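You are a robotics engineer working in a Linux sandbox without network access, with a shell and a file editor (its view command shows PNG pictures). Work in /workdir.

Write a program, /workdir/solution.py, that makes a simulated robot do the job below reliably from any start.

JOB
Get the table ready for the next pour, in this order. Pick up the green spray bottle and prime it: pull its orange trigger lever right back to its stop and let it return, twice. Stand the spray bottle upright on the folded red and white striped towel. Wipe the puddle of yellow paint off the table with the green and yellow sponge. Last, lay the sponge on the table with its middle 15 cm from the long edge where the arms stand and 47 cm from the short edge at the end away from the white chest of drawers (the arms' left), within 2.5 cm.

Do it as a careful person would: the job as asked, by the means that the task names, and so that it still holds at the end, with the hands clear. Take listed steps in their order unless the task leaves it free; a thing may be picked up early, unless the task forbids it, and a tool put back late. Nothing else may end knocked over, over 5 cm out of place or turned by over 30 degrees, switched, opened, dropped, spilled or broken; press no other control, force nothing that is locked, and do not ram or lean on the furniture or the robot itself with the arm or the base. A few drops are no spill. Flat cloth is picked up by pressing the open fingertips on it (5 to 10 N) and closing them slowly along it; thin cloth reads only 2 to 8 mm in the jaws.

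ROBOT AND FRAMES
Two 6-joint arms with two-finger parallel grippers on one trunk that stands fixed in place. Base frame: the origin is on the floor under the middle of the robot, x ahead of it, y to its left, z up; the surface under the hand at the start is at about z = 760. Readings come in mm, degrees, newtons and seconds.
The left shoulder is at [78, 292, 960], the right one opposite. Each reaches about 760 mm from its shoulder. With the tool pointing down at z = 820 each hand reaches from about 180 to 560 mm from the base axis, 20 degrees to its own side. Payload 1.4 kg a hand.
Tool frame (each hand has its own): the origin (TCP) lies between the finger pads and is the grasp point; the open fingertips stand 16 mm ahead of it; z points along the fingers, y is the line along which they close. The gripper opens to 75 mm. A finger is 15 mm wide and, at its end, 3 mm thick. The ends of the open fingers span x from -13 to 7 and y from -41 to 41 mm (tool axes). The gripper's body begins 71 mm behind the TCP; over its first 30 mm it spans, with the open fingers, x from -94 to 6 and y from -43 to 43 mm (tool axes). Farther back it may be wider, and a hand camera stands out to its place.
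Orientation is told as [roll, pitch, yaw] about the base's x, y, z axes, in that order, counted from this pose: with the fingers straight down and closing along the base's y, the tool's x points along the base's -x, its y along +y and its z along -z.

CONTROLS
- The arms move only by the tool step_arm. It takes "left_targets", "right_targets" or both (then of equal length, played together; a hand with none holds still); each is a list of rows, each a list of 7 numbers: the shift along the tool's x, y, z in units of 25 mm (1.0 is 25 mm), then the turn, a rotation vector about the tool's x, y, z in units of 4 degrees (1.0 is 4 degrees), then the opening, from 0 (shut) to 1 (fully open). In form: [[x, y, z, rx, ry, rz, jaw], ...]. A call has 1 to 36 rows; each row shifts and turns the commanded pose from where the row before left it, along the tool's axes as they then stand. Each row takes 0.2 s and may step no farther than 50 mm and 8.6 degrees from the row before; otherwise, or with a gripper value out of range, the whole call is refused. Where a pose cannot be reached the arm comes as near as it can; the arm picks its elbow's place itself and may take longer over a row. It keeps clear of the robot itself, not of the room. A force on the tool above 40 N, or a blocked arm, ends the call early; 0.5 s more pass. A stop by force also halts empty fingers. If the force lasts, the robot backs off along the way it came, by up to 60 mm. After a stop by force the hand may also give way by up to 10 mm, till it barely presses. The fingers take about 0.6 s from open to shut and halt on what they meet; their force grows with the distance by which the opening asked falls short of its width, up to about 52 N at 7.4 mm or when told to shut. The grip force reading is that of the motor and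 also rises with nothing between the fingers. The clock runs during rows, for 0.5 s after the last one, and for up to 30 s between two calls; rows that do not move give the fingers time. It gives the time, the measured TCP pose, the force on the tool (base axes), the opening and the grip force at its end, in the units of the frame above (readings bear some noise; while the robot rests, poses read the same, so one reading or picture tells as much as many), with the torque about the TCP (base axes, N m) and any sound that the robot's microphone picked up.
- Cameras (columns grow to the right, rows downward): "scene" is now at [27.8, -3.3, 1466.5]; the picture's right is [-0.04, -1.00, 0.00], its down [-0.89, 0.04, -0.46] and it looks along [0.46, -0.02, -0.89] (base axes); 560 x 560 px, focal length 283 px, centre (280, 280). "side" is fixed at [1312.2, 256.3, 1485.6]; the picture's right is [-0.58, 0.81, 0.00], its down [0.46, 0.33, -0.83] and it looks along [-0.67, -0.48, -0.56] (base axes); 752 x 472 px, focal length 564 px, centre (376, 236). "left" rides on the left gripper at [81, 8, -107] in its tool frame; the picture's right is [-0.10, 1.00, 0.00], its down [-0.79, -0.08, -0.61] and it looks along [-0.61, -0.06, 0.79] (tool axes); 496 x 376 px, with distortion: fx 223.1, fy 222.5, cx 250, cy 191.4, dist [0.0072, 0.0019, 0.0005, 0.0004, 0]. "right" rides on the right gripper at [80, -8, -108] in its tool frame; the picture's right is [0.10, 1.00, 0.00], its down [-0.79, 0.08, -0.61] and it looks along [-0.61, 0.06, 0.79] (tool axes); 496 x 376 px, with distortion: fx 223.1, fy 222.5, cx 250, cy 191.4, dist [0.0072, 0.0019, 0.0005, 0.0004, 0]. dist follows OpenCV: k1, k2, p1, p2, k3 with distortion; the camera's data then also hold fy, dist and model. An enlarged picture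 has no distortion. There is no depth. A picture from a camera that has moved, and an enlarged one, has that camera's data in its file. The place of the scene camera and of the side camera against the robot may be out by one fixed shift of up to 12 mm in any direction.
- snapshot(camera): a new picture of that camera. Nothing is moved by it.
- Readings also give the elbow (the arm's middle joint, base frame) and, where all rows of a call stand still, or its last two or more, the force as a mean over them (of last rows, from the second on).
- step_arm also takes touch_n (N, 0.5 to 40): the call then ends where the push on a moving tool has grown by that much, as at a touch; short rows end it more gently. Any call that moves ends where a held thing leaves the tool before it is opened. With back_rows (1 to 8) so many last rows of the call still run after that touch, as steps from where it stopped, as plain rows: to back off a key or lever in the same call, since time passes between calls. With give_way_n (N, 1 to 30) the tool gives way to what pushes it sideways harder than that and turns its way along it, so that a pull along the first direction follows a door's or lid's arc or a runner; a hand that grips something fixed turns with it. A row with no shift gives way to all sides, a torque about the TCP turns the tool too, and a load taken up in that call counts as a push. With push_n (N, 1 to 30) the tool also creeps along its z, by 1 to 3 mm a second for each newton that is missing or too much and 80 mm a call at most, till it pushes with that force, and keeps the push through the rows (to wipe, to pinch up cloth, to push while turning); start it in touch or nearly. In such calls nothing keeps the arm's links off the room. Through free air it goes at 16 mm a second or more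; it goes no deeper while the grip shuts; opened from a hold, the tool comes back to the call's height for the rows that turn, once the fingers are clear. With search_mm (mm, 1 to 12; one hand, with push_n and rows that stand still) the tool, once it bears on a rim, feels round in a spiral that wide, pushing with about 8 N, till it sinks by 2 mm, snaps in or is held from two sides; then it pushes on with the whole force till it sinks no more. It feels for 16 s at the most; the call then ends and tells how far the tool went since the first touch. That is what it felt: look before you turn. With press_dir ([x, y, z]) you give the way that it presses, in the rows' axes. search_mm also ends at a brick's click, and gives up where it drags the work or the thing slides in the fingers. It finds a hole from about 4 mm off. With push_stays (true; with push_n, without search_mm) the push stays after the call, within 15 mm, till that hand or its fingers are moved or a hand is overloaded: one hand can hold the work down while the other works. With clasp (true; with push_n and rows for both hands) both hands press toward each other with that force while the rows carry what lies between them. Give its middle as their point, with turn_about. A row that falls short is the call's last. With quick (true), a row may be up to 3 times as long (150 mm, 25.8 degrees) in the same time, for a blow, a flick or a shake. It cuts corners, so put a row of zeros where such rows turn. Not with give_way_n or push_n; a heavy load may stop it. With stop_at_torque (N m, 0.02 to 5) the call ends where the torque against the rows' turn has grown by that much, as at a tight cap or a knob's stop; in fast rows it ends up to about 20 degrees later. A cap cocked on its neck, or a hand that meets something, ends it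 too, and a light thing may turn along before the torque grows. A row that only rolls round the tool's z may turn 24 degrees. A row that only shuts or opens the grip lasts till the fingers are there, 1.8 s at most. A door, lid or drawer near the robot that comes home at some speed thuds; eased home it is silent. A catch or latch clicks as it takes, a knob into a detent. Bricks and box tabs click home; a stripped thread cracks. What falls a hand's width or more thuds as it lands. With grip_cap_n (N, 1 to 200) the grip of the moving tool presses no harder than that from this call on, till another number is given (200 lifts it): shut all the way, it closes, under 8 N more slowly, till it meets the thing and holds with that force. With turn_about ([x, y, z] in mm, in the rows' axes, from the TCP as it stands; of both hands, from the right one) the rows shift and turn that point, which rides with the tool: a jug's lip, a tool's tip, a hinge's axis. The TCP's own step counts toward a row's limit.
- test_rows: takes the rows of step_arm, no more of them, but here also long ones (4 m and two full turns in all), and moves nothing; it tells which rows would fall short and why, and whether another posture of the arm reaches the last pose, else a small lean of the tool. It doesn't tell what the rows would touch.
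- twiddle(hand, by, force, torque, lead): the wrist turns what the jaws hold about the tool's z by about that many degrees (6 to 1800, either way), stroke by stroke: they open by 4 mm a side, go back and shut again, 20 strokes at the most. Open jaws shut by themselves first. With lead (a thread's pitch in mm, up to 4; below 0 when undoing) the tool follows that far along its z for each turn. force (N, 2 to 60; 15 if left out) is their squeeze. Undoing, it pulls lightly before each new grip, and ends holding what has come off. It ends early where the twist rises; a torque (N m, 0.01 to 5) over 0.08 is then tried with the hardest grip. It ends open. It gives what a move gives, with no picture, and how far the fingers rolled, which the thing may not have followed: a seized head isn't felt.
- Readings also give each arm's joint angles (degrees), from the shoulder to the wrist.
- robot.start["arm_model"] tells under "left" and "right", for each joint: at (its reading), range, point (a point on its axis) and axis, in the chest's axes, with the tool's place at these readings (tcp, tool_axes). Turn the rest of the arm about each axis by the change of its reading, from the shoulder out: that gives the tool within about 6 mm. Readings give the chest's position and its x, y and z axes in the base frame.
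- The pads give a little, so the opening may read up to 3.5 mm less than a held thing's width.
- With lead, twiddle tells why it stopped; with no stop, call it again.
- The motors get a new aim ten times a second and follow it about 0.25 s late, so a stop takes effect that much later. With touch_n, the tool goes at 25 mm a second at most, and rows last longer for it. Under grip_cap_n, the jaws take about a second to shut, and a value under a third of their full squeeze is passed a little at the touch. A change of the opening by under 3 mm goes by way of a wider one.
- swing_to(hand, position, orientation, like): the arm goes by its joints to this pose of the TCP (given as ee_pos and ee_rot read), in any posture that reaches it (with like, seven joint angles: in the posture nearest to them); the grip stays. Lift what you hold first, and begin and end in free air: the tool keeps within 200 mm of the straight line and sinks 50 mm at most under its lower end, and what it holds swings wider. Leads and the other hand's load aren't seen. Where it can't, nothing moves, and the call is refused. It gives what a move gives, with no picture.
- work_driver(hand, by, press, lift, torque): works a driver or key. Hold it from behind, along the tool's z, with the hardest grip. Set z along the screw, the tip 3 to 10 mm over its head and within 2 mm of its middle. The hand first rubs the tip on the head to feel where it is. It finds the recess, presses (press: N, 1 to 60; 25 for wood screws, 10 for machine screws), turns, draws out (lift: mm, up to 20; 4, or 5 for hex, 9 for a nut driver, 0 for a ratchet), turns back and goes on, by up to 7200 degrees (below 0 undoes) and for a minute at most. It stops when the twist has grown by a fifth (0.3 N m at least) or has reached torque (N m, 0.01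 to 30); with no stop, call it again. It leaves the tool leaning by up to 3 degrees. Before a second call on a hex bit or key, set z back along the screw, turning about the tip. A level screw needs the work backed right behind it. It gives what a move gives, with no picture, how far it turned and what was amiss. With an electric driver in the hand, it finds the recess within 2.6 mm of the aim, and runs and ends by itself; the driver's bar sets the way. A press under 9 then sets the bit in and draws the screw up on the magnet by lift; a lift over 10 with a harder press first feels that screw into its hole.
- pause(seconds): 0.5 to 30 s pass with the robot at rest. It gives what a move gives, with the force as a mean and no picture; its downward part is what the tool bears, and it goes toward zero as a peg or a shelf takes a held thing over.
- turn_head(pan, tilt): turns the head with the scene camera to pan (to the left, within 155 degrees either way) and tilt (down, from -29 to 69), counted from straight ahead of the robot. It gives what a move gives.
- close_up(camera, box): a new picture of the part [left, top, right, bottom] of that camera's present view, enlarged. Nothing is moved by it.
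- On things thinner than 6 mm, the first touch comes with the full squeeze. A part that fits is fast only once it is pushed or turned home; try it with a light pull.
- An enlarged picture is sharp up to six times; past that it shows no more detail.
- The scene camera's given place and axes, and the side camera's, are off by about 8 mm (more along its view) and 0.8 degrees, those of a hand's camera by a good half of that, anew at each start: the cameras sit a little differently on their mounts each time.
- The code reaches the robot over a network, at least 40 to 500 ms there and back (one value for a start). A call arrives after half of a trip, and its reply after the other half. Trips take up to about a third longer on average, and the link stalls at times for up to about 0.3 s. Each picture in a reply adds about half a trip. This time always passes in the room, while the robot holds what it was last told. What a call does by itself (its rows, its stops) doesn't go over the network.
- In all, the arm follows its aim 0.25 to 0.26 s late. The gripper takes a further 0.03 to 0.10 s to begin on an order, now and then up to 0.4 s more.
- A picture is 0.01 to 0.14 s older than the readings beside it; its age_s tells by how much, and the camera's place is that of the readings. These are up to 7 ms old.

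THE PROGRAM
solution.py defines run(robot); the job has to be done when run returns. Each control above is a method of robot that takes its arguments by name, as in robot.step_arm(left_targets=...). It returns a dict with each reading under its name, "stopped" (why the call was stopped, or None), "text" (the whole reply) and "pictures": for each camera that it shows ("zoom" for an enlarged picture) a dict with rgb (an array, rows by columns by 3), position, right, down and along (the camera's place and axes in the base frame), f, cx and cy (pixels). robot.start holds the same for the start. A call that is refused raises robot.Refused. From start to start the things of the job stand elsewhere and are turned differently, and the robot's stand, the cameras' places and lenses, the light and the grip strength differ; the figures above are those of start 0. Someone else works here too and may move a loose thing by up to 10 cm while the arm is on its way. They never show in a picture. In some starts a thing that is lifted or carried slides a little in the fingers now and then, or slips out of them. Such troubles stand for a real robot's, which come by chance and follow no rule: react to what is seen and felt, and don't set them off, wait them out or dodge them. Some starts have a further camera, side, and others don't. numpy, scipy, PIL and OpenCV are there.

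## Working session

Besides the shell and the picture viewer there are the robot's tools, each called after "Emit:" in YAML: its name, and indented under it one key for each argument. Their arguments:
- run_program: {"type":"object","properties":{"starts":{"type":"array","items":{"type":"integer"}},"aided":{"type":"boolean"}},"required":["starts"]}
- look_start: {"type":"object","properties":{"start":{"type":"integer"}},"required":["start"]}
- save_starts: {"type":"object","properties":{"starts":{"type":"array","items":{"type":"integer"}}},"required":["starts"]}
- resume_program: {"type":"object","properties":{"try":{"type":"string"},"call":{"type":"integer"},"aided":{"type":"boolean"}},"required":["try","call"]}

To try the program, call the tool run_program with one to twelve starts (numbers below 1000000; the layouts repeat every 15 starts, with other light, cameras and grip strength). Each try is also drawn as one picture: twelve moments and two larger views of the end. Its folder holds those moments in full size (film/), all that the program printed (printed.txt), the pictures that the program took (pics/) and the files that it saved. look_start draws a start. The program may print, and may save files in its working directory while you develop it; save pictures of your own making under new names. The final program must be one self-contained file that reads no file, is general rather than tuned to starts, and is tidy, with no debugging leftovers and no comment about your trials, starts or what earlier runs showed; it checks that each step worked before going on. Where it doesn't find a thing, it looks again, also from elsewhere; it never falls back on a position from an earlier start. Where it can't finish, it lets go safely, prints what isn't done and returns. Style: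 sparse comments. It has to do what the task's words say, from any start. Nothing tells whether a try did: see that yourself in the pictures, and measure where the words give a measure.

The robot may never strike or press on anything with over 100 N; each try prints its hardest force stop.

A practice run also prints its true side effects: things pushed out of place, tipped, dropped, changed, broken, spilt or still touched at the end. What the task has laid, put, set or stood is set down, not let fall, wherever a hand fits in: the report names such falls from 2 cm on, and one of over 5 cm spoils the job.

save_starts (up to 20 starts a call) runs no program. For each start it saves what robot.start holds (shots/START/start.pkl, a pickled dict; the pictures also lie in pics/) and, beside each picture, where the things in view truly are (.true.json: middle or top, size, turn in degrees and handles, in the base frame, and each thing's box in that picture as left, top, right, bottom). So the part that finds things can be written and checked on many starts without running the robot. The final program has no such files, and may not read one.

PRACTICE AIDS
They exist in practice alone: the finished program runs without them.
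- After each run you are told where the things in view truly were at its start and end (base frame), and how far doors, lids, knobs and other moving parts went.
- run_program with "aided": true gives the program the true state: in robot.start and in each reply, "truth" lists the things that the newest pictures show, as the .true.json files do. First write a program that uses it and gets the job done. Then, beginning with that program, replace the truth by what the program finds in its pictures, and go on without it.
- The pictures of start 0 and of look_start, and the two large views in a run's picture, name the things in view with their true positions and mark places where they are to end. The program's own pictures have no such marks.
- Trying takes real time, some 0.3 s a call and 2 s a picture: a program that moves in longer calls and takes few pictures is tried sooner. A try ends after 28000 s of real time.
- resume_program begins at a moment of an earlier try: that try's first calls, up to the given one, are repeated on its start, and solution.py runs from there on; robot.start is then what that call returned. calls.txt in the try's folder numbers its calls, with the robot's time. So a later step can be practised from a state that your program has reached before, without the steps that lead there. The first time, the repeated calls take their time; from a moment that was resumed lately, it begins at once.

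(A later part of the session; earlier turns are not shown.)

```bash
cd /workdir/dev; sed -n 1,340p p_job.py
```

```text
PARKED = np.array([-10, -15, 85, 50, 90, 0.0])
HEAD_GRIP = np.array([3, 0, 204.0])  # grasp points, each in its thing's frame
TRIGGER_GRIP = np.array([13.5, 0, 157.0])
SPONGE_GRIP = np.array([0, 0, 8.0])
LOW, PRIMING_HEIGHT = 15.0, 35.0  # the bottle's base over the ground
HOP = 30.0  # so short a move that it cannot drag over a bottle that has slipped down
SPONGE_Z = TABLE_Z + 16
WIPE_FORCE = 4.5
FREE_DEPTH, CLUTTER_Z = 400.0, 895.0  # the canvas and the paints take up the back of the table
GOAL_IN, GOAL_ALONG = 150.0, 470.0
RIM = 8.0  # allowance for the table's end reaching beyond its visible outline
WIDE_LOOKS = (0, 35, -30)


def balls_of(shape, pose):
    return np.c_[pose[0] + shape.balls[:, :3] @ pose[1].T, shape.balls[:, 3]]


def gap(a, b):
    return (np.linalg.norm(a[:, None, :3] - b[None, :, :3], axis=-1) - a[:, 3:] - b[:, 3]).min()


def lean(pose):
    return np.degrees(np.arccos(np.clip(pose[1][2, 2], -1, 1)))


def upright(xy, z, yaw):
    return np.array([xy[0], xy[1], z], float), rz(yaw)


def yaw_of(pose):
    return azimuth(pose[1][:, 0])


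def flat_distance(a, b):
    return np.linalg.norm((a - b)[..., :2], axis=-1)


def off_segment(P, a, b):
    d = b - a
    return np.linalg.norm(P - a - d * np.clip((P - a) @ d / (d @ d + 1e-9), 0, 1)[..., None], axis=-1)


def tipped_up(pose, spin, shares):
    """Poses on the way of a lying bottle that is tipped up about the edge of its base, and spun."""
    hinge, axis = pose[0] - 25 * UP, unit(np.cross(pose[1][:, 2], UP))
    turns = [rz(spin * k * k) @ turn(axis * lean(pose) * k) for k in shares]
    return [(hinge + R @ (pose[0] - hinge), R @ pose[1]) for R in turns]


def spots_between_arms():
    return [np.array([x, y, TABLE_Z]) for x in range(300, 526, 25) for y in range(-100, 101, 25)]


class Head:
    """The head camera, calibrated anew for each way it looks."""

    def __init__(self, robot):
        self.robot, self.pan, self.fixes, self.wide = robot, None, {}, None

    def look(self, pan=0):
        if pan != self.pan:
            self.robot.turn_head(pan=pan, tilt=62)
            self.pan = pan
        view = View(self.robot.snapshot(camera='scene')['pictures']['scene'])
        if pan not in self.fixes:
            prior = (self.fixes[0], (7, 7, 7, .05, .05, .05)) if self.fixes else ()
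            self.fixes[pan], support = calibrate(view, *prior)
            print('calibrated', pan, self.fixes[pan], support) #D
        self.wide = view.corrected(self.fixes[pan])
        return self.wide

    def zoom(self, P, radius):
        half = int(max(47, radius * self.wide.f[0] / self.wide.depth(P)))
        u, v = np.clip(self.wide.project(P), half, self.wide.size - half).astype(int).tolist()
        reply = self.robot.close_up(camera='scene', box=[u - half, v - half, u + half, v + half])
        return View(reply['pictures']['zoom']).corrected(self.fixes[self.pan])


class Job:
    def __init__(self, robot):
        self.robot, self.head = robot, Head(robot)
        self.left, self.right = Arm(robot, 'left'), Arm(robot, 'right')
        self.places, self.table, self.towel, self.towel_outline, self.paint = {}, None, None, None, None
        self.pulls, self.sponge_yaw = 0, None

    # Room and routes

    def on_table(self, P):
        """Distances of P from the table's left edge and from its near edge."""
        corner, yaw = self.table
        return (P - corner) @ heading(yaw), (P - corner) @ heading(yaw + 90)

    def table_point(self, along, inward):
        corner, yaw = self.table
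        return corner + along * heading(yaw) + inward * heading(yaw + 90)

    def off_towel(self, P):
        """How far P lies outside the patch of red stripes; negative inside."""
        return -cv2.pointPolygonTest(self.towel_outline, P[:2].tolist(), True)

    def clearance(self, balls, others=()):
        P, r = balls[:, :3], balls[:, 3]
        past_plate = np.hypot(np.maximum(P[:, 0] - PLATE['front'], 0), np.maximum(P[:, 2] - PLATE['z'], 0))
        gaps = [P[:, 2] - TABLE_Z - r, past_plate - r]
        if self.table:
            gaps.append(np.hypot(np.maximum(FREE_DEPTH - self.on_table(P)[1], 0), np.maximum(P[:, 2] - CLUTTER_Z, 0)) - r)
        return min([np.min(gaps)] + [gap(balls, other) for other in others])

    def obstacles(self, arm, but=None):
        other = self.left if arm is self.right else self.right
        things = [balls_of(shape, pose) for shape, pose in self.places.items() if shape is not but]
        return [arm_balls(other.hand, other.q)] + things

    def ease(self, arm, poses, others=()):
        """How freely the arm takes all these poses: the least of joint slack (degrees) and room (half mm)."""
        least = min(slack(arm.hand, *pose) for pose in poses)
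        if least > 0:
            room = min(self.clearance(arm_balls(arm.hand, joints_for(arm.hand, *pose)), others) for pose in poses)
            least = min(least, room / 2)
        return least

    def best_yaw(self, arm, hold, points, near, others=(), enough=20):
        """The heading, close to near, with which the arm can freely have a thing at all the points."""
        def ease(yaw):
            poses = [compose((P, rz(yaw)), inverse(hold)) for P in points]
            return self.ease(arm, poses + [raised(poses[0], 25), backed(poses[-1], 90)], others)

        yaw = max(near + np.arange(-180, 180, 10), key=lambda yaw: min(ease(yaw), enough) - abs(yaw - near) / 30)
        return yaw, ease(yaw)

    def travel(self, arm, q):
        """Takes the empty hand to these joint angles by a way that keeps clear of things."""
        others = self.obstacles(arm)

        def room(at):
            p, R = pose_at(arm.hand, at)
            tips = np.array([np.r_[p + R @ [0, y, 5], 12] for y in (-40, 40)])
            return self.clearance(np.vstack([arm_balls(arm.hand, at), tips]), others)

        def detours(at):
            pose = pose_at(arm.hand, at)
            poses = [raised(backed(pose, back), up) for back, up in ((0, 70), (60, 0), (50, 70), (0, 140), (60, 140))]
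            return [[]] + [[joints_for(arm.hand, *via)] for via in poses if slack(arm.hand, *via) > 0]

        def worth(stops):
            least = min(room(a + k * (b - a)) for a, b in zip(stops, stops[1:]) for k in np.linspace(0, 1, 14))
            return min(least, 35) - 3 * len(stops)

        way = max(([arm.want] + a + b + [q] for a in detours(arm.want) for b in detours(q)), key=worth)
        print('  travel', arm.hand, len(way), round(worth(way) + 3 * len(way))) #D
        for stop in way[1:]:
            arm.sweep(stop)

    def park(self, arm):
        if abs(arm.want - PARKED).max() > 2:
            self.travel(arm, PARKED + 1)
            arm.swing(PARKED)
        arm.offset = SAME
        arm.set_gape(1.0)

    # Looking

    def find(self, shape):
        for pan in WIDE_LOOKS:
            for guess in candidates(shape, self.head.look(pan))[:3]:
                view = self.head.zoom(middle(shape, guess), shape.radius + 15)
                near_towel = self.off_towel(middle(shape, guess)) < shape.radius
                pose, share = max((fit_resting(shape, view, guess, floor) for floor in (TABLE_Z, TOWEL_Z)[:1 + near_towel]),
                                  key=lambda fit: fit[1])
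                print('find', shape.name, pose[0], round(yaw_of(pose)), round(lean(pose)), round(share, 2)); truth(shape, pose); show(shape, view, pose) #D
                if share > .55:
                    self.places[shape] = pose
                    return pose
        raise Trouble(f'the {shape.name} is not to be seen')

    def find_towel(self):
        if self.towel is not None and not self.towel_moved():
            return
        for pan in WIDE_LOOKS:
            centre, whole, stripes = find_towel(self.head.look(pan))
            print('towel', centre, whole) #D
            if whole > .8:
                self.towel, self.towel_outline = centre, cv2.convexHull(stripes[:, :2].astype('f4'))
                return
        raise Trouble('the towel is not to be seen as a whole')

    def towel_moved(self):
        """Whether red stripes now show outside their patch; if so, the patch grows to take them in."""
        P, red = red_stripes(self.head.look())
        points = P[red & (flat_distance(P, self.towel) < 220)]
        outside = sum(self.off_towel(point) > 12 for point in points)
        print('  stripes', len(points), outside) #D
        if outside > 130 + .05 * len(points):
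            self.towel = None
            self.towel_outline = cv2.convexHull(np.vstack([self.towel_outline[:, 0], points[:, :2]]).astype('f4'))
        return self.towel is None

    def find_paint(self):
        for pan in WIDE_LOOKS:
            view = self.head.look(pan)
            marks = paint_marks(view, colours(view)['yellow'], np.array([500, 0]), 400, self.places.items())
            marks = [mark for mark in marks if len(mark) > 300 and 0 < self.on_table(mark.mean(0))[1] < FREE_DEPTH]
            if marks:
                self.paint = marks[0]
                return

    def survey(self):
        for arm in (self.left, self.right):
            self.park(arm)
        views = [self.head.look(0)]
        for pan in (35, 60):
            views.append(self.head.look(pan))
            self.table = find_table(views)
            if self.table:
                break
        else:
            raise Trouble("the table's edges are not to be seen")
        print('table', self.table) #D
        self.find_towel()
        self.find(SPONGE)

    def steer(self, arm, shape, spot, mm, deg):
        """Finds the hand's error against a thing from the hand's camera."""
        view, pose = arm.view(), self.places[shape]
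        pivot = pose[0] + pose[1] @ spot
        seen, share = follow(shape, view, pose, pivot, [mm] * 3 + [deg] * 3)
        print('  steer', arm.hand, shape.name, seen[0] + seen[1] @ spot - pivot, rotvec(seen[1] @ pose[1].T), round(share, 2)); show(shape, view, seen) #D
        if share < .5 or np.linalg.norm(seen[0] + seen[1] @ spot - pivot) > 2.5 * mm + 6:
            raise Trouble(f'the {shape.name} is not where it was')
        arm.learn_offset(seen, pose)

    def check_hold(self, arm):
        """Measures anew how the thing sits in the fingers."""
        shape = arm.thing
        if not arm.holds:
            raise Trouble(f'the {shape.name} has slipped out')
        view = arm.view()
        view = view.moved(*compose(inverse(arm.pose), (view.pos, view.axes)))
        seen, share = follow(shape, view, arm.hold, np.zeros(3), (6, 1, 6, 1, 5, 1))
        print('  hold', arm.hand, arm.opening, arm.squeeze, inverse(seen)[0], rotvec(seen[1] @ arm.hold[1].T), round(share, 2)); show(shape, view, seen); truth(shape, compose(arm.pose, seen)) #D
        if share < .3:
            raise Trouble(f'the {shape.name} does not sit in the hand as it did')
        arm.hold = seen
        if np.linalg.norm(inverse(seen)[0] - arm.grasp_point) > 12:
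            raise Trouble(f'the {shape.name} has slid too far in the fingers')

    def check_carried(self, arm):
        """Finds the hand's error from where the head camera sees the bottle that it carries."""
        believed = arm.carried
        view = self.head.zoom(middle(BOTTLE, believed), BOTTLE.radius + 20)
        seen, share = follow(BOTTLE, view, believed, arm.pose[0], (5, 5, 5, 2, 2, 2))
        print('  carried', believed[0], seen[0] - believed[0], rotvec(seen[1] @ believed[1].T), round(share, 2)); show(BOTTLE, view, seen); truth(BOTTLE, believed, seen) #D
        if share > .5:
            arm.learn_offset(believed, seen)

    # Picking up and letting go

    def close_in(self, arm, shape, grasp, backs):
        """Brings the open hand to a grasp, given in the thing's frame, steering by its camera."""
        self.travel(arm, arm.joints(backed(compose(self.places[shape], grasp), backs[0])))
        self.steer(arm, shape, grasp[0], 12, 4)
        for back in backs[1:]:
            self.centre_on(arm, shape, grasp, back)

    def centre_on(self, arm, shape, grasp, back):
        goal = backed(compose(self.places[shape], grasp), back)
        for _ in range(4):
            arm.move(goal, 15)
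            arm.settle()
            self.steer(arm, shape, grasp[0], 4, 1.5)
            miss = abs((arm.pose[0] - goal[0]) @ goal[1])
            print('  miss', back, miss) #D
            if (miss < (3.5, 2.5, 4)).all():
                return
        if (miss > (7, 5, 8)).any():
            raise Trouble(f'the {arm.hand} hand does not come to the {shape.name}')

    def take(self, arm, shape, grasp, backs, gape=1.0):
        arm.set_gape(gape)
        self.close_in(arm, shape, grasp, backs)
        arm.grip(0.0, 8, grip_cap_n=shape.squeeze)
        if not shape.widths[0] < arm.opening < shape.widths[1]:
            raise Trouble(f'the fingers did not close on the {shape.name} as they should')
        arm.thing, arm.hold = shape, compose(inverse(arm.pose), self.places.pop(shape))
        arm.grasp_point = grasp[0]
        self.check_hold(arm)

    def lift(self, arm):
        arm.load_at = arm.hold[0] + arm.hold[1] @ arm.thing.centre
        arm.move(raised(arm.target, 8), 2, load=-arm.thing.weight * UP)

    def bring(self, arm, pose, step=15.0, load=None):
        arm.move(compose(pose, inverse(arm.hold)), step, load)

    def note_release(self, arm):
        self.places[arm.thing] = arm.carried
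        arm.thing, arm.load = None, np.zeros(3)

    def put_down(self, arm, pose):
        """Lowers the thing until it rests with a light push, and lets it go."""
        self.bring(arm, pose, 3)
        arm.trim = np.zeros(6)
        self.bring(arm, raised(pose, -3), .6, load=.5 * UP)
        print('  put', arm.carried[0] - pose[0], round(lean(arm.carried), 1), arm.force); truth(arm.thing, arm.carried) #D
        for jaw in np.linspace(min(arm.gape, arm.opening / 75 + .1), arm.gape, 3):
            arm.grip(jaw, 2)
        self.note_release(arm)
        self.retreat(arm)

    def retreat(self, arm):
        """Takes the open hand back and up, as far as it can go there, and parks it."""
        if abs(arm.want - PARKED).max() > 5:
            back = next((backed(arm.target, mm) for mm in (100, 70, 40) if slack(arm.hand, *backed(arm.target, mm)) > 0), None)
            if back:
                arm.move(back, 15)
            if self.ease(arm, [raised(arm.target, 60)], self.obstacles(arm)) > 8:
                arm.move(raised(arm.target, 60), 20)
        self.park(arm)

    def recover(self):
        """Sets down what the hands still hold and parks them."""
        reply = self.robot.pause(seconds=1)
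        for arm in (self.left, self.right):
            arm.read(reply)
            if arm.thing and not arm.holds:
                self.note_release(arm)
            arm.swing(arm.q)
        for arm in (self.left, self.right):
            if arm.thing is BOTTLE:
                self.stand_bottle(arm, self.nearest_stand(arm), watch=False)
            elif arm.thing is SPONGE:
                self.put_down(arm, upright(arm.carried[0], SPONGE_Z, yaw_of(arm.carried)))
            else:
                arm.grip(arm.gape)
                self.retreat(arm)

    # The bottle
```

```bash
cd /workdir/dev; sed -n 341,666p p_job.py
```

```text
    def is_free(self, P):
        """Whether the bottle could stand at P, clear of the other things."""
        return (70 < self.on_table(P)[1] < FREE_DEPTH - 70 and self.off_towel(P) > 60
                and flat_distance(P, self.places[SPONGE][0]) > 105
                and (self.paint is None or flat_distance(P, self.paint).min() > 50))

    def nearest_stand(self, arm):
        here, yaw = arm.carried[0], yaw_of(arm.carried)
        around = [np.r_[here[:2], TABLE_Z] + r * heading(az) for r in range(0, 241, 20) for az in range(0, 360, 30)]
        spots = [P for P in around if self.is_free(P)] + [self.towel] * (self.pulls == 2 and self.towel is not None)
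        for P in sorted(spots, key=lambda P: flat_distance(P, here)):
            turned, ease = self.best_yaw(arm, arm.hold, [P], yaw, enough=3)
            if ease > 2:
                return P, rz(turned)
        return upright(here, TABLE_Z if self.off_towel(here) > 0 else TOWEL_Z, yaw)

    def head_grasp(self, arm, pose):
        """The best grasp from the sides of the spray head, and how freely the arm takes it."""
        options = []
        for grasp in ((HEAD_GRIP, tool(az, tilt)) for tilt in (55, 50, 60, 45, 65, 40) for az in (0, 180)):
            at = compose(pose, grasp)
            ease = self.ease(arm, [at, backed(at, 110), raised(at, PRIMING_HEIGHT)])
            if ease > 0 and arm is self.right:
                ease = min(ease, self.best_yaw(arm, inverse(grasp), [self.towel], yaw_of(pose))[1])
            options.append((grasp, ease))
        return max(options, key=lambda option: min(option[1], 15))

    def route(self, a, b, count):
        """Points from a to b, in a bow round the sponge if it lies in the way."""
        t, side = np.linspace(0, 1, count + 1)[:, None], heading(azimuth(b - a) + 90)
        bows = [a + t * (b - a) + bow * np.sin(np.pi * t) * side for bow in (0, 30, -30, 60, -60, 100, -100)]
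        return max(bows, key=lambda P: min(flat_distance(P, self.places[SPONGE][0]).min(), 100))

    def carry_bottle(self, arm, pose, watch=True):
        """Carries the bottle low over the ground, and checks the hold after each hop."""
        def hop(to):
            self.bring(arm, to, 12)
            if watch:
                self.check_hold(arm)
                if self.towel_moved():
                    raise Trouble('the towel has been moved')
            elif not arm.holds:
                raise Trouble('the bottle has slipped out')
            self.check_carried(arm)

        now = compose(arm.target, arm.hold)
        spin = wrap(yaw_of(pose) - yaw_of(now))
        count = int(max(flat_distance(now[0], pose[0]) / HOP, abs(spin) / 45)) + 1
        points, yaws = self.route(now[0], pose[0], count), yaw_of(now) + np.linspace(0, spin, count + 1)
        z = now[0][2]
        for i in range(count):
            before, z = z, LOW + (TOWEL_Z if min(map(self.off_towel, points[i:i + 2])) < 65 else TABLE_Z)
            if z > before + 3:
                hop(upright(points[i], z, yaws[i]))
            hop(upright(points[i + 1], z, yaws[i + 1]))
        if abs(pose[0][2] - z) > 1:
            hop(pose)

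    def stand_bottle(self, arm, pose, watch=True):
        self.carry_bottle(arm, raised(pose, LOW), watch)
        self.bring(arm, raised(pose, 10), 5)
        arm.settle(3)
        self.put_down(arm, pose)

    def turn_for_right_hand(self, pose):
        """The left hand stands the bottle where, and as, the right one can take it."""
        grasp, ease = self.head_grasp(self.left, pose)
        if ease < 0:
            raise Trouble('neither hand can take the bottle by its head')

        def reach(hand, there, grasp):
            at = compose(there, grasp)
            return min(slack(hand, *at), slack(hand, *backed(at, 110)))

        def worth(there):
            ease = min(reach('left', there, grasp), max(reach('right', there, (HEAD_GRIP, tool(az, 55))) for az in (0, 180)))
            return min(ease, 25) - flat_distance(there[0], pose[0]) / 20 - abs(wrap(yaw_of(there) - yaw_of(pose))) / 20

        spots = [pose[0]] + [P for P in spots_between_arms() if self.is_free(P)]
        there = max(((P, rz(yaw_of(pose) + spin)) for P in spots for spin in range(-120, 121, 15)), key=worth)
        print('turn to', there[0], yaw_of(there), worth(there)) #D
        self.take(self.left, BOTTLE, grasp, (110, 55, 0))
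        self.lift(self.left)
        self.stand_bottle(self.left, there)

    def righting_plan(self, pose):
        az, options = azimuth(pose[1][:, 2]), []
        grips = [(143, tool(az, -tilt)) for tilt in (12, 0)] + [(152, tool(az + 180, tilt)) for tilt in (30, 15, 0)]
        for arm in (self.right, self.left):
            for roll, (height, R) in itertools.product((0, 8, -8, 16, -16), grips):
                grasp = (height * UP + 3 * UP @ pose[1], rz(roll) @ pose[1].T @ R)
                for spin in range(-150, 151, 30):
                    path = [compose(at, grasp) for at in tipped_up(pose, spin, np.linspace(0, 1, 7))]
                    ease = self.ease(arm, [backed(path[0], 90), *path, raised(path[-1], 35)], self.obstacles(arm, BOTTLE))
                    options.append((min(ease, 10) - abs(spin) / 100, arm, grasp, spin))
        return max(options, key=lambda option: option[0])

    def right_bottle(self, pose):
        """Takes the lying bottle by its neck, tips it up and stands it on a free place."""
        worth, arm, grasp, spin = self.righting_plan(pose)
        print('righting', worth, arm.hand, grasp[0], spin) #D
        if worth < -2:
            raise Trouble('the bottle lies where neither hand can stand it up')
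        self.take(arm, BOTTLE, grasp, (90, 45, 0), gape=.68)
        path = tipped_up(compose(arm.target, arm.hold), spin, eased(36))
        arm.play([arm.joints(compose(at, inverse(arm.hold))) for at in path])
        self.check_hold(arm)
        self.check_carried(arm)
        self.lift(arm)
        self.stand_bottle(arm, self.nearest_stand(arm))

    def take_bottle(self):
        for _ in range(4):
            pose = self.find(BOTTLE)
            if lean(pose) > 45:
                self.right_bottle(pose)
                continue
            grasp, ease = self.head_grasp(self.right, pose)
            print('grasp', rotvec(grasp[1]), round(ease)) #D
            if ease > 6:
                self.take(self.right, BOTTLE, grasp, (110, 55, 0))
                return self.lift(self.right)
            self.turn_for_right_hand(pose)
        raise Trouble('the right hand cannot take the bottle')

    def priming_place(self):
        """Where the right hand should hold the bottle, and the left hand's grasp round neck and trigger."""
        here, options = self.right.carried[0], []
        for P in [P for P in [here] + spots_between_arms() if self.is_free(P)] or [here]:
            for yaw in range(0, 360, 10):
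                pose = upright(P, TABLE_Z + PRIMING_HEIGHT, yaw)
                held = slack('right', *compose(pose, inverse(self.right.hold)))
                for side in (90, -90) if held > 0 else ():
                    grasp = (TRIGGER_GRIP - 4 * heading(side), tool(side, 89))
                    at = compose(pose, grasp)
                    ease = min(held, slack('left', *at), slack('left', *backed(at, 100)), 22)
                    options.append((ease - flat_distance(P, here) / 25, pose, grasp))
        for worth, pose, grasp in sorted(options, key=lambda option: -option[0]):
            at = compose(pose, grasp)
            if self.ease(self.left, [at, backed(at, 100), backed(at, 150)]) > 4:
                print('prime at', pose[0], yaw_of(pose), round(azimuth(at[1][:, 2])), worth) #D
                return pose, grasp
        raise Trouble('there is no room to prime the bottle')

    def trigger_angle(self):
        view = self.left.view()
        seen, share = follow(BOTTLE, view, self.places[BOTTLE], self.left.pose[0], (5, 5, 5, 3, 3, 3))
        print('  trigger', trigger_angle(view, seen), self.left.opening, round(share, 2)); trig(); show(BOTTLE, view, seen) #D
        return trigger_angle(view, seen)

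    def pull_trigger(self):
        """One squeeze and release; true if the lever was seen at its stop and then back at rest."""
        self.left.grip(0.0, 10, grip_cap_n=35)
        pulled = 34 < self.left.opening < 57 and self.trigger_angle() > 13
        self.left.grip(1.0, 6)
        return pulled and self.trigger_angle() < 7

    def prime(self):
        left, right = self.left, self.right
        self.find_towel()
        self.find(BOTTLE)
        self.find_paint()
        self.take_bottle()
        pose, grasp = self.priming_place()
        self.carry_bottle(right, pose)
        self.places[BOTTLE] = right.carried
        self.close_in(left, BOTTLE, grasp, (100, 45))
        for _ in range(4):
            if self.pulls < 2:
                self.centre_on(left, BOTTLE, grasp, 0)
                self.pulls += self.pull_trigger()
        self.retreat(left)
        del self.places[BOTTLE]
        if self.pulls < 2:
            raise Trouble('the trigger did not go back to its stop')

    def bottle_stands(self):
        self.find_towel()
        pose = self.find(BOTTLE)
        return lean(pose) < 8 and flat_distance(pose[0], self.towel) < 35

    def stand_on_towel(self):
        arm = self.right
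        if not arm.thing:
            if self.bottle_stands():
                return
            self.take_bottle()
        self.check_hold(arm)
        self.stand_bottle(arm, (self.towel, rz(self.best_yaw(arm, arm.hold, [self.towel], yaw_of(arm.carried))[0])))
        if not self.bottle_stands():
            raise Trouble('the bottle does not stand on the middle of the towel')

    # The sponge

    def take_sponge(self, needed):
        """Picks up the sponge across its width, so that it can be had at the needed points."""
        arm, pose, options = self.left, self.find(SPONGE), []
        others = self.obstacles(arm, SPONGE)
        for tilt in (30, 25, 35, 20, 15, 10):
            for az in (0, 180):
                grasp = (SPONGE_GRIP, tool(az, tilt))
                at = compose(pose, grasp)
                ease = self.ease(arm, [at, backed(at, 90)], others)
                if ease > 0:
                    ease = min(ease, self.best_yaw(arm, inverse(grasp), needed, yaw_of(pose), others)[1])
                options.append((grasp, ease))
        grasp, ease = max(options, key=lambda option: min(option[1], 10))
        print('sponge grasp', rotvec(grasp[1]), ease) #D
        if ease < 0:
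            raise Trouble('the left hand cannot take the sponge')
        self.sponge_yaw = yaw_of(pose)
        self.take(arm, SPONGE, grasp, (90, 42, 0))
        self.lift(arm)
        self.bring(arm, raised(arm.carried, 14), 8)

    def strokes(self, paint):
        """A path to and fro along the table that covers the paint several times."""
        along, inward = self.on_table(paint)
        ends = along.min() - 40, along.max() + 40
        mid, half = (inward.min() + inward.max()) / 2, max(np.ptp(inward) / 2 - 10, 10)
        lanes = [mid, *np.linspace(mid - half, mid + half, int(half / 12) + 2), mid, mid]
        return [self.table_point(ends[(i + k) % 2], lane) + (SPONGE_Z - TABLE_Z) * UP
                for i, lane in enumerate(lanes) for k in (0, 1)]

    def rub(self, arm, path):
        yaw, ease = self.best_yaw(arm, arm.hold, path, yaw_of(arm.carried), self.obstacles(arm))
        print('rub', yaw, ease) #D
        self.bring(arm, (path[0] + 18 * UP, rz(yaw)))
        arm.settle(3)
        self.check_hold(arm)
        self.bring(arm, (path[0], rz(yaw)), 4)
        self.bring(arm, (path[0] - 4 * UP, rz(yaw)), 1, load=WIPE_FORCE * UP)
        for P in path[1:]:
            if flat_distance(P, compose(arm.target, arm.hold)[0]) > 1:
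                self.bring(arm, (P - 4 * UP, rz(yaw)), 14)
                print('  stroke', arm.carried[0] - P, arm.force, arm.opening); truth(SPONGE, arm.carried) #D
        self.bring(arm, (path[-1], rz(yaw)), 1, load=np.zeros(3))
        self.bring(arm, (path[-1] + 20 * UP, rz(yaw)), 6)

    def paint_left(self, arm, paint):
        """Holds the sponge aside and looks at the place where the paint was."""
        centre, eye = paint.mean(0), self.head.look().pos
        along, inward = self.on_table(centre)
        options = []
        for du, dn in ((du, dn) for du in (-130, -170, -210, 130) for dn in (0, -50, -100)):
            P = self.table_point(along + du, inward + dn) + (SPONGE_Z + 20 - TABLE_Z) * UP
            yaw, ease = self.best_yaw(arm, arm.hold, [P], yaw_of(arm.carried), self.obstacles(arm))
            if ease > 3:
                balls = arm_balls(arm.hand, joints_for(arm.hand, *compose((P, rz(yaw)), inverse(arm.hold))))
                options.append((min((off_segment(balls[:, :3], eye, centre) - balls[:, 3]).min(), 45), (P, rz(yaw))))
        if not options:
            raise Trouble('the hand cannot get out of the way of the view')
        clear, pose = max(options, key=lambda option: option[0])
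        self.bring(arm, pose)
        view = self.head.zoom(centre, 130)
        marks = [mark for mark in paint_marks(view, yellow_tinge(view), centre, 80, [(SPONGE, arm.carried)])
                 if len(mark) > 5 and flat_distance(mark.mean(0), arm.carried[0]) > 75]
        print('aside', pose[0], clear, [len(m) for m in marks]); show(SPONGE, view, arm.carried) #D
        return np.vstack(marks) if marks else None

    def wipe(self):
        arm = self.left
        self.find(SPONGE)
        self.find_paint()
        paint = self.paint
        if paint is None:
            raise Trouble('the paint is not to be seen')
        print('paint', len(paint), paint.mean(0)) #D
        self.take_sponge(self.strokes(paint))
        for _ in range(4):
            self.rub(arm, self.strokes(paint))
            paint = self.paint_left(arm, self.paint)
            if paint is None:
                return
        raise Trouble('some paint is left on the table')

    def lay_sponge(self):
        arm = self.left
        goal = self.table_point(GOAL_ALONG - RIM, GOAL_IN) + (SPONGE_Z - TABLE_Z) * UP
        if not arm.thing:
            if flat_distance(self.find(SPONGE)[0], goal) < 9:
                return
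            self.take_sponge([goal])
        pose = goal, rz(self.best_yaw(arm, arm.hold, [goal], self.sponge_yaw, self.obstacles(arm))[0])
        self.bring(arm, raised(pose, 16))
        self.check_hold(arm)
        self.bring(arm, raised(pose, 10), 5)
        arm.settle()
        self.put_down(arm, pose)
        off = flat_distance(self.find(SPONGE)[0], goal)
        print('sponge off', off) #D
        if off > 9:
            raise Trouble(f'the sponge lies {off:.0f} mm off its place')

    def attempt(self, step, tries=8):
        for _ in range(tries):
            try:
                step()
                return True
            except Exception as trouble:
                print(f'{step.__name__}: {trouble}')
                if not isinstance(trouble, Trouble): print(__import__('traceback').format_exc()) #D
            for _ in range(3):
                try:
                    self.recover()
                    break
                except Exception as trouble:
                    print(f'letting go: {trouble}')
                    if not isinstance(trouble, Trouble): print(__import__('traceback').format_exc()) #D
        return False

    def do(self):
        steps = [(self.survey, 'finding the things'), (self.prime, 'priming the bottle'),
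                 (self.stand_on_towel, 'standing the bottle on the towel'), (self.wipe, 'wiping up the paint'),
                 (self.lay_sponge, 'laying the sponge in its place'), (self.stand_on_towel, 'the last check of the bottle')]
        for i, (step, _) in enumerate(steps):
            if not self.attempt(step):
                print('Not done:', ', '.join(name for _, name in steps[i:]))
                return
        print('Done.')


def run(robot):
    robot = Logged(robot) #D
    Job(robot).do()
```

```bash
cd /workdir/dev; cat p_cam.py p_fit.py
```

```text
import itertools
import math

import cv2
import numpy as np
from scipy.ndimage import gaussian_filter1d, map_coordinates
from scipy.optimize import least_squares
from scipy.spatial import ConvexHull
from scipy.spatial.transform import Rotation as Rot

TABLE_Z = 760.0
TOWEL_Z = TABLE_Z + 17
UP = np.array([0.0, 0.0, 1.0])
PLATE = dict(back=-74.8, front=163.8, half=427.5, z=860.0)


def unit(v):
    return np.asarray(v, float) / np.linalg.norm(v)


def turn(vec_deg):
    return Rot.from_rotvec(np.radians(vec_deg)).as_matrix()


def heading(deg):
    return np.array([np.cos(np.radians(deg)), np.sin(np.radians(deg)), 0.0])


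def azimuth(v):
    return float(np.degrees(np.arctan2(v[1], v[0])))


def wrap(deg, period=360.0):
    return (deg + period / 2) % period - period / 2


class View:
    """A picture with its pinhole camera; the axes' columns are right, down and along."""

    def __init__(self, pic):
        self.rgb = np.ascontiguousarray(pic['rgb'])
        self.pos = np.array(pic['position'], float)
        self.axes = Rot.from_matrix(np.array([pic['right'], pic['down'], pic['along']], float).T).as_matrix()
        self.f = np.array([pic['f'], pic.get('fy', pic['f'])], float)
        self.c = np.array([pic['cx'], pic['cy']], float)
        if pic.get('dist') is not None:
            K = np.array([[self.f[0], 0, self.c[0] - .5], [0, self.f[1], self.c[1] - .5], [0, 0, 1]])
            self.rgb = cv2.undistort(self.rgb, K, np.array(pic['dist'], float))
        self.size = np.array(self.rgb.shape[1::-1])

    def moved(self, pos, axes):
        other = object.__new__(View)
        other.__dict__.update(self.__dict__, pos=pos, axes=axes)
        return other

    def corrected(self, fix):
        return self.moved(self.pos + self.axes @ fix[:3], self.axes @ turn(fix[3:]))

    def depth(self, P):
        return (np.asarray(P, float) - self.pos) @ self.axes[:, 2]

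    def project(self, P):
        d = (np.asarray(P, float) - self.pos) @ self.axes
        return self.c + self.f * d[..., :2] / np.maximum(d[..., 2:], 1.0)

    def rays(self, uv):
        xy = (np.asarray(uv, float) - self.c) / self.f
        return np.concatenate([xy, np.ones_like(xy[..., :1])], -1) @ self.axes.T

    def on_plane(self, uv, z):
        d = self.rays(uv)
        return self.pos + d * ((z - self.pos[2]) / np.minimum(d[..., 2:], -1e-3))

    def inside(self, uv, border=0):
        return ((uv > border) & (uv < self.size - border)).all(-1)


def sample(img, uv, order=1):
    return map_coordinates(img, [uv[..., 1] - .5, uv[..., 0] - .5], order=order, mode='nearest')


def trace_edge(view, img, a, b, outward, reach, least):
    """Pixels of the straight edge near the line a-b at which img rises outward."""
    P = a + np.linspace(0, 1, 120)[:, None] * (b - a)
    uv = view.project(P)
    keep = view.inside(uv, reach + 3) & (view.depth(P) > 100)
    if keep.sum() < 12:
        return np.zeros((0, 2))
    P, uv = P[keep], uv[keep]
    t = unit(uv[-1] - uv[0])
    n = np.array([-t[1], t[0]])
    n *= np.sign(n @ (view.project(P[0] + outward) - uv[0]))
    offs = np.arange(-reach - 2, reach + 2.01, .25)
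    rise = gaussian_filter1d(sample(img, uv[:, None] + offs[:, None] * n), 3, axis=1, order=1) * 4
    vote = np.clip(rise / least, 0, None) ** .5
    rows, s = np.arange(len(uv)), (uv - uv[0]) @ t / np.linalg.norm(uv[-1] - uv[0])
    ends = np.arange(8, len(offs) - 8, 2)
    cols = np.rint(ends[:, None, None] * (1 - s) + ends[None, :, None] * s).astype(int)
    best = cols.reshape(-1, len(s))[np.minimum(vote, 1 + .2 * vote)[rows, cols].sum(-1).argmax()]
    found = []
    for i, k in zip(rows, best):
        k += rise[i, k - 5:k + 6].argmax() - 5
        lo, mid, hi = rise[i, k - 1:k + 2]
        if mid > least and mid >= max(lo, hi):
            found.append(uv[i] + n * (offs[k] + .125 * (lo - hi) / min(lo - 2 * mid + hi, -1e-6)))
    return np.array(found).reshape(-1, 2)


def off_line(view, uv, a, b):
    """Signed pixel distances of uv from the picture of the line a-b."""
    n = np.cross(a - view.pos, b - view.pos) @ view.axes
    return (view.rays(uv) @ view.axes) @ n / np.linalg.norm(n[:2]) * view.f[0]


def plate_edges():
    back, front, half, z = (PLATE[k] for k in ('back', 'front', 'half', 'z'))
    c = np.array([[back, half, z], [back, -half, z], [front, -half, z], [front, half, z]])
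    return [(c[i], c[(i + 1) % 4], heading(180 + 90 * i)) for i in range(4)]


def robust_fit(misfit, x, spread, scales):
    """Least squares about the prior x +- spread, with outliers weighted down step by step."""
    x0, weight = np.array(x, float), 1.0
    for scale in scales:
        x = least_squares(lambda y: np.r_[misfit(y) * weight / .5, (y - x0) / spread], x, x_scale=spread).x
        weight = 1 / np.sqrt(1 + (misfit(x) / scale) ** 2)
    return x


def calibrate(view, prior=np.zeros(6), spread=(7, 7, 11, .6, .6, .6)):
    """The head camera's pose error, from the outline of the robot's own base plate."""
    edges, spread = plate_edges(), np.array(spread, float)
    warm = view.rgb.astype('f4') @ np.array([1.3, .4, -.7], 'f4')
    plain = view.rgb.astype('f4') @ np.array([.6, .4, 0], 'f4')
    fix = prior
    for img, reach, which in ((warm, 15, (0, 1, 3)), (warm, 5, range(4)), (plain, 2, range(4))):
        marks = {k: trace_edge(view.corrected(fix), img, *edges[k], reach, 5.0) for k in which}

        def misfit(x):
            return np.concatenate([off_line(view.corrected(x), uv, *edges[k][:2]) for k, uv in marks.items()])

        fix = robust_fit(misfit, prior, spread, (2, 1, .5, .3, .3))
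    support = [int((abs(off_line(view.corrected(fix), marks[k], *edges[k][:2])) < .5).sum()) for k in range(4)]
    return fix, support


def ramp(x, lo, hi):
    return np.clip((x - lo) / (hi - lo), 0, 1)


def colours(view):
    """How much each pixel looks green, orange or yellow, from 0 to 1."""
    r, g, b = cv2.split(cv2.GaussianBlur(view.rgb.astype('f4'), (0, 0), .6))
    strength = (r - b) / (r + 15)
    hue = (g - b) / np.maximum(r - b, 1)
    return {'green': ramp((g - np.maximum(r, b)) / (g + 15), .08, .18),
            'orange': ramp(strength, .42, .56) * ramp(hue, .17, .27) * ramp(hue, .76, .68),
            'yellow': ramp(strength, .25, .42) * ramp(hue, .64, .72) * ramp(hue, 1.35, 1.2)}


class Shape:
    """A thing as convex parts, each with its corner points and its colour."""

    def __init__(self, parts):
        self.parts = [(colour, np.array(V, float), np.unique(ConvexHull(V).equations.round(4), axis=0))
                      for colour, V in parts]
        self.corners = np.vstack([V for _, V, _ in self.parts])

    def first_hits(self, eye, P):
        """For each part, how far along the rays from the eye to P (1 at P) it is entered."""
        hits = []
        for _, _, planes in self.parts:
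            rate, gap = (P - eye) @ planes[:, :3].T, -(planes[:, :3] @ eye + planes[:, 3])
            t = gap / np.where(abs(rate) < 1e-9, 1e-9, rate)
            near, far = np.where(rate < 0, t, 0).max(1), np.where(rate >= 0, t, np.inf).min(1)
            hits.append(np.where(near <= far, near, np.inf))
        return np.array(hits)

    def outline(self, view, pose, spacing=3.0):
        """Points on the visible borders of the coloured parts, with their outward normals in the picture."""
        o, R = pose
        own = view.moved((view.pos - o) @ R, R.T @ view.axes)
        points, normals, index = [], [], []
        for i, (colour, V, _) in enumerate(self.parts):
            if colour is None or own.depth(V).min() < 15:
                continue
            ring = V[cv2.convexHull(own.project(V).astype('f4'), returnPoints=False)[:, 0]]
            ring = np.vstack([ring, ring[:1]])
            uv = own.project(ring)
            run = np.r_[0, np.cumsum(np.linalg.norm(np.diff(uv, axis=0), axis=1))]
            pitch = max(2.0, spacing * own.f[0] / own.depth(V).mean())
            at = np.arange(pitch / 2, run[-1], pitch)
            k = np.searchsorted(run, at) - 1
            t = (uv[k + 1] - uv[k]) / (run[k + 1] - run[k])[:, None]
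            points.append(ring[k] + (ring[k + 1] - ring[k]) * ((at - run[k]) / (run[k + 1] - run[k]))[:, None])
            normals.append(np.c_[t[:, 1], -t[:, 0]])
            index.append(np.full(len(k), i))
        if not points:
            return np.zeros((0, 3)), np.zeros((0, 2)), np.array([])
        P, N, index = np.vstack(points), np.vstack(normals), np.concatenate(index)
        names = np.array([str(colour) for colour, _, _ in self.parts] + ['air'])
        side = N @ own.axes[:, :2].T * 1.2

        def seen(Q):
            hits = self.first_hits(own.pos, Q)
            return np.where(np.isinf(hits.min(0)), -1, hits.argmin(0))

        keep = (seen(P - side) == index) & (names[seen(P + side)] != names[index]) & own.inside(own.project(P), 3)
        return P[keep], N[keep], names[index[keep]]

    def draw(self, view, pose, size=None):
        """A picture of part numbers, counted from 1."""
        o, R = pose
        canvas = np.zeros((view.size if size is None else size)[::-1], 'u1')
        placed = [o + V @ R.T for _, V, _ in self.parts]
        for i in np.argsort([-np.linalg.norm(V.mean(0) - view.pos) for V in placed]):
            hull = cv2.convexHull(np.clip(view.project(placed[i]) * 8 - 4, -1e5, 1e5).astype('i4'))
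            cv2.fillConvexPoly(canvas, hull, int(i) + 1, shift=3)
        return canvas


def find_borders(view, maps, uv, N, names, reach):
    """For outline points, how many pixels along the normal their colour ends, and how clearly."""
    offs = np.arange(-reach - 4, reach + 4.01, .5)
    where = uv[:, None] + offs[:, None] * N[:, None]
    member = np.zeros(where.shape[:2])
    for name in set(names):
        member[names == name] = sample(maps[name], where[names == name])
    drop = -gaussian_filter1d(member, 3, axis=1, order=1, mode='nearest') * 7.5
    k = (drop * np.exp(-.5 * (offs / reach) ** 2) * (abs(offs) <= reach)).argmax(1)
    clear = drop[np.arange(len(k)), k] * view.inside(where[np.arange(len(k)), k], 3)
    slope = sum(gaussian_filter1d(sample(view.rgb[..., c].astype('f4'), where), 1.2, axis=1, order=1) ** 2 for c in range(3))
    weight = (slope * np.exp(-.5 * ((offs - offs[k][:, None]) / 1.3) ** 2)) ** 2 + 1e-12
    return (weight * offs).sum(1) / weight.sum(1), clear


def nudged(pose, x, pivot):
    o, R = pose
    spin = turn(x[3:])
    return pivot + spin @ (o - pivot) + x[:3], spin @ R


def fit_pose(shape, view, pose, spread, reaches, pivot=None, guess=None, maps=None):
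    """Fits the pose to the picture about a prior; also gives the share of the outline that agrees."""
    maps = colours(view) if maps is None else maps
    pivot = pose[0] if pivot is None else pivot
    spread, x = np.array(spread, float), np.zeros(6) if guess is None else np.array(guess, float)
    share = 0.0
    for reach in reaches:
        now = nudged(pose, x, pivot)
        P, N, names = shape.outline(view, now)
        if len(P) < 12:
            return now, 0.0
        uv = view.project(now[0] + P @ now[1].T)
        off, clear = find_borders(view, maps, uv, N, names, reach)
        good = clear > .4

        def misfit(y):
            o, R = nudged(pose, y, pivot)
            return ((view.project(o + P @ R.T) - uv) * N).sum(1) - off

        for scale in (reach / 2, reach / 4, reach / 5):
            r = misfit(x)
            J = np.array([misfit(x + d) - r for d in np.eye(6) * .01]).T / .01
            w = good / (1 + (r / scale) ** 2) / max(1.0, reach / 4) ** 2
            x = x - np.linalg.solve(J.T * w @ J + np.diag(spread ** -2), J.T * w @ r + x / spread ** 2)
        slack_px = np.maximum(1.2, 1.2 * view.f[0] / view.depth(now[0] + P @ now[1].T))
        share = float((good & (abs(misfit(x)) < slack_px)).mean())
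    return nudged(pose, x, pivot), share


def ring(z, a, b, power=2.0, n=28):
    t = np.linspace(0, 2 * np.pi, n, endpoint=False)
    c, s = (np.sign(w) * abs(w) ** (2 / power) for w in (np.cos(t), np.sin(t)))
    return np.c_[a * c, b * s, np.full(n, z)]


def slab(profile, half):
    return [(x, y, z) for x, z in profile for y in (-half, half)]
```

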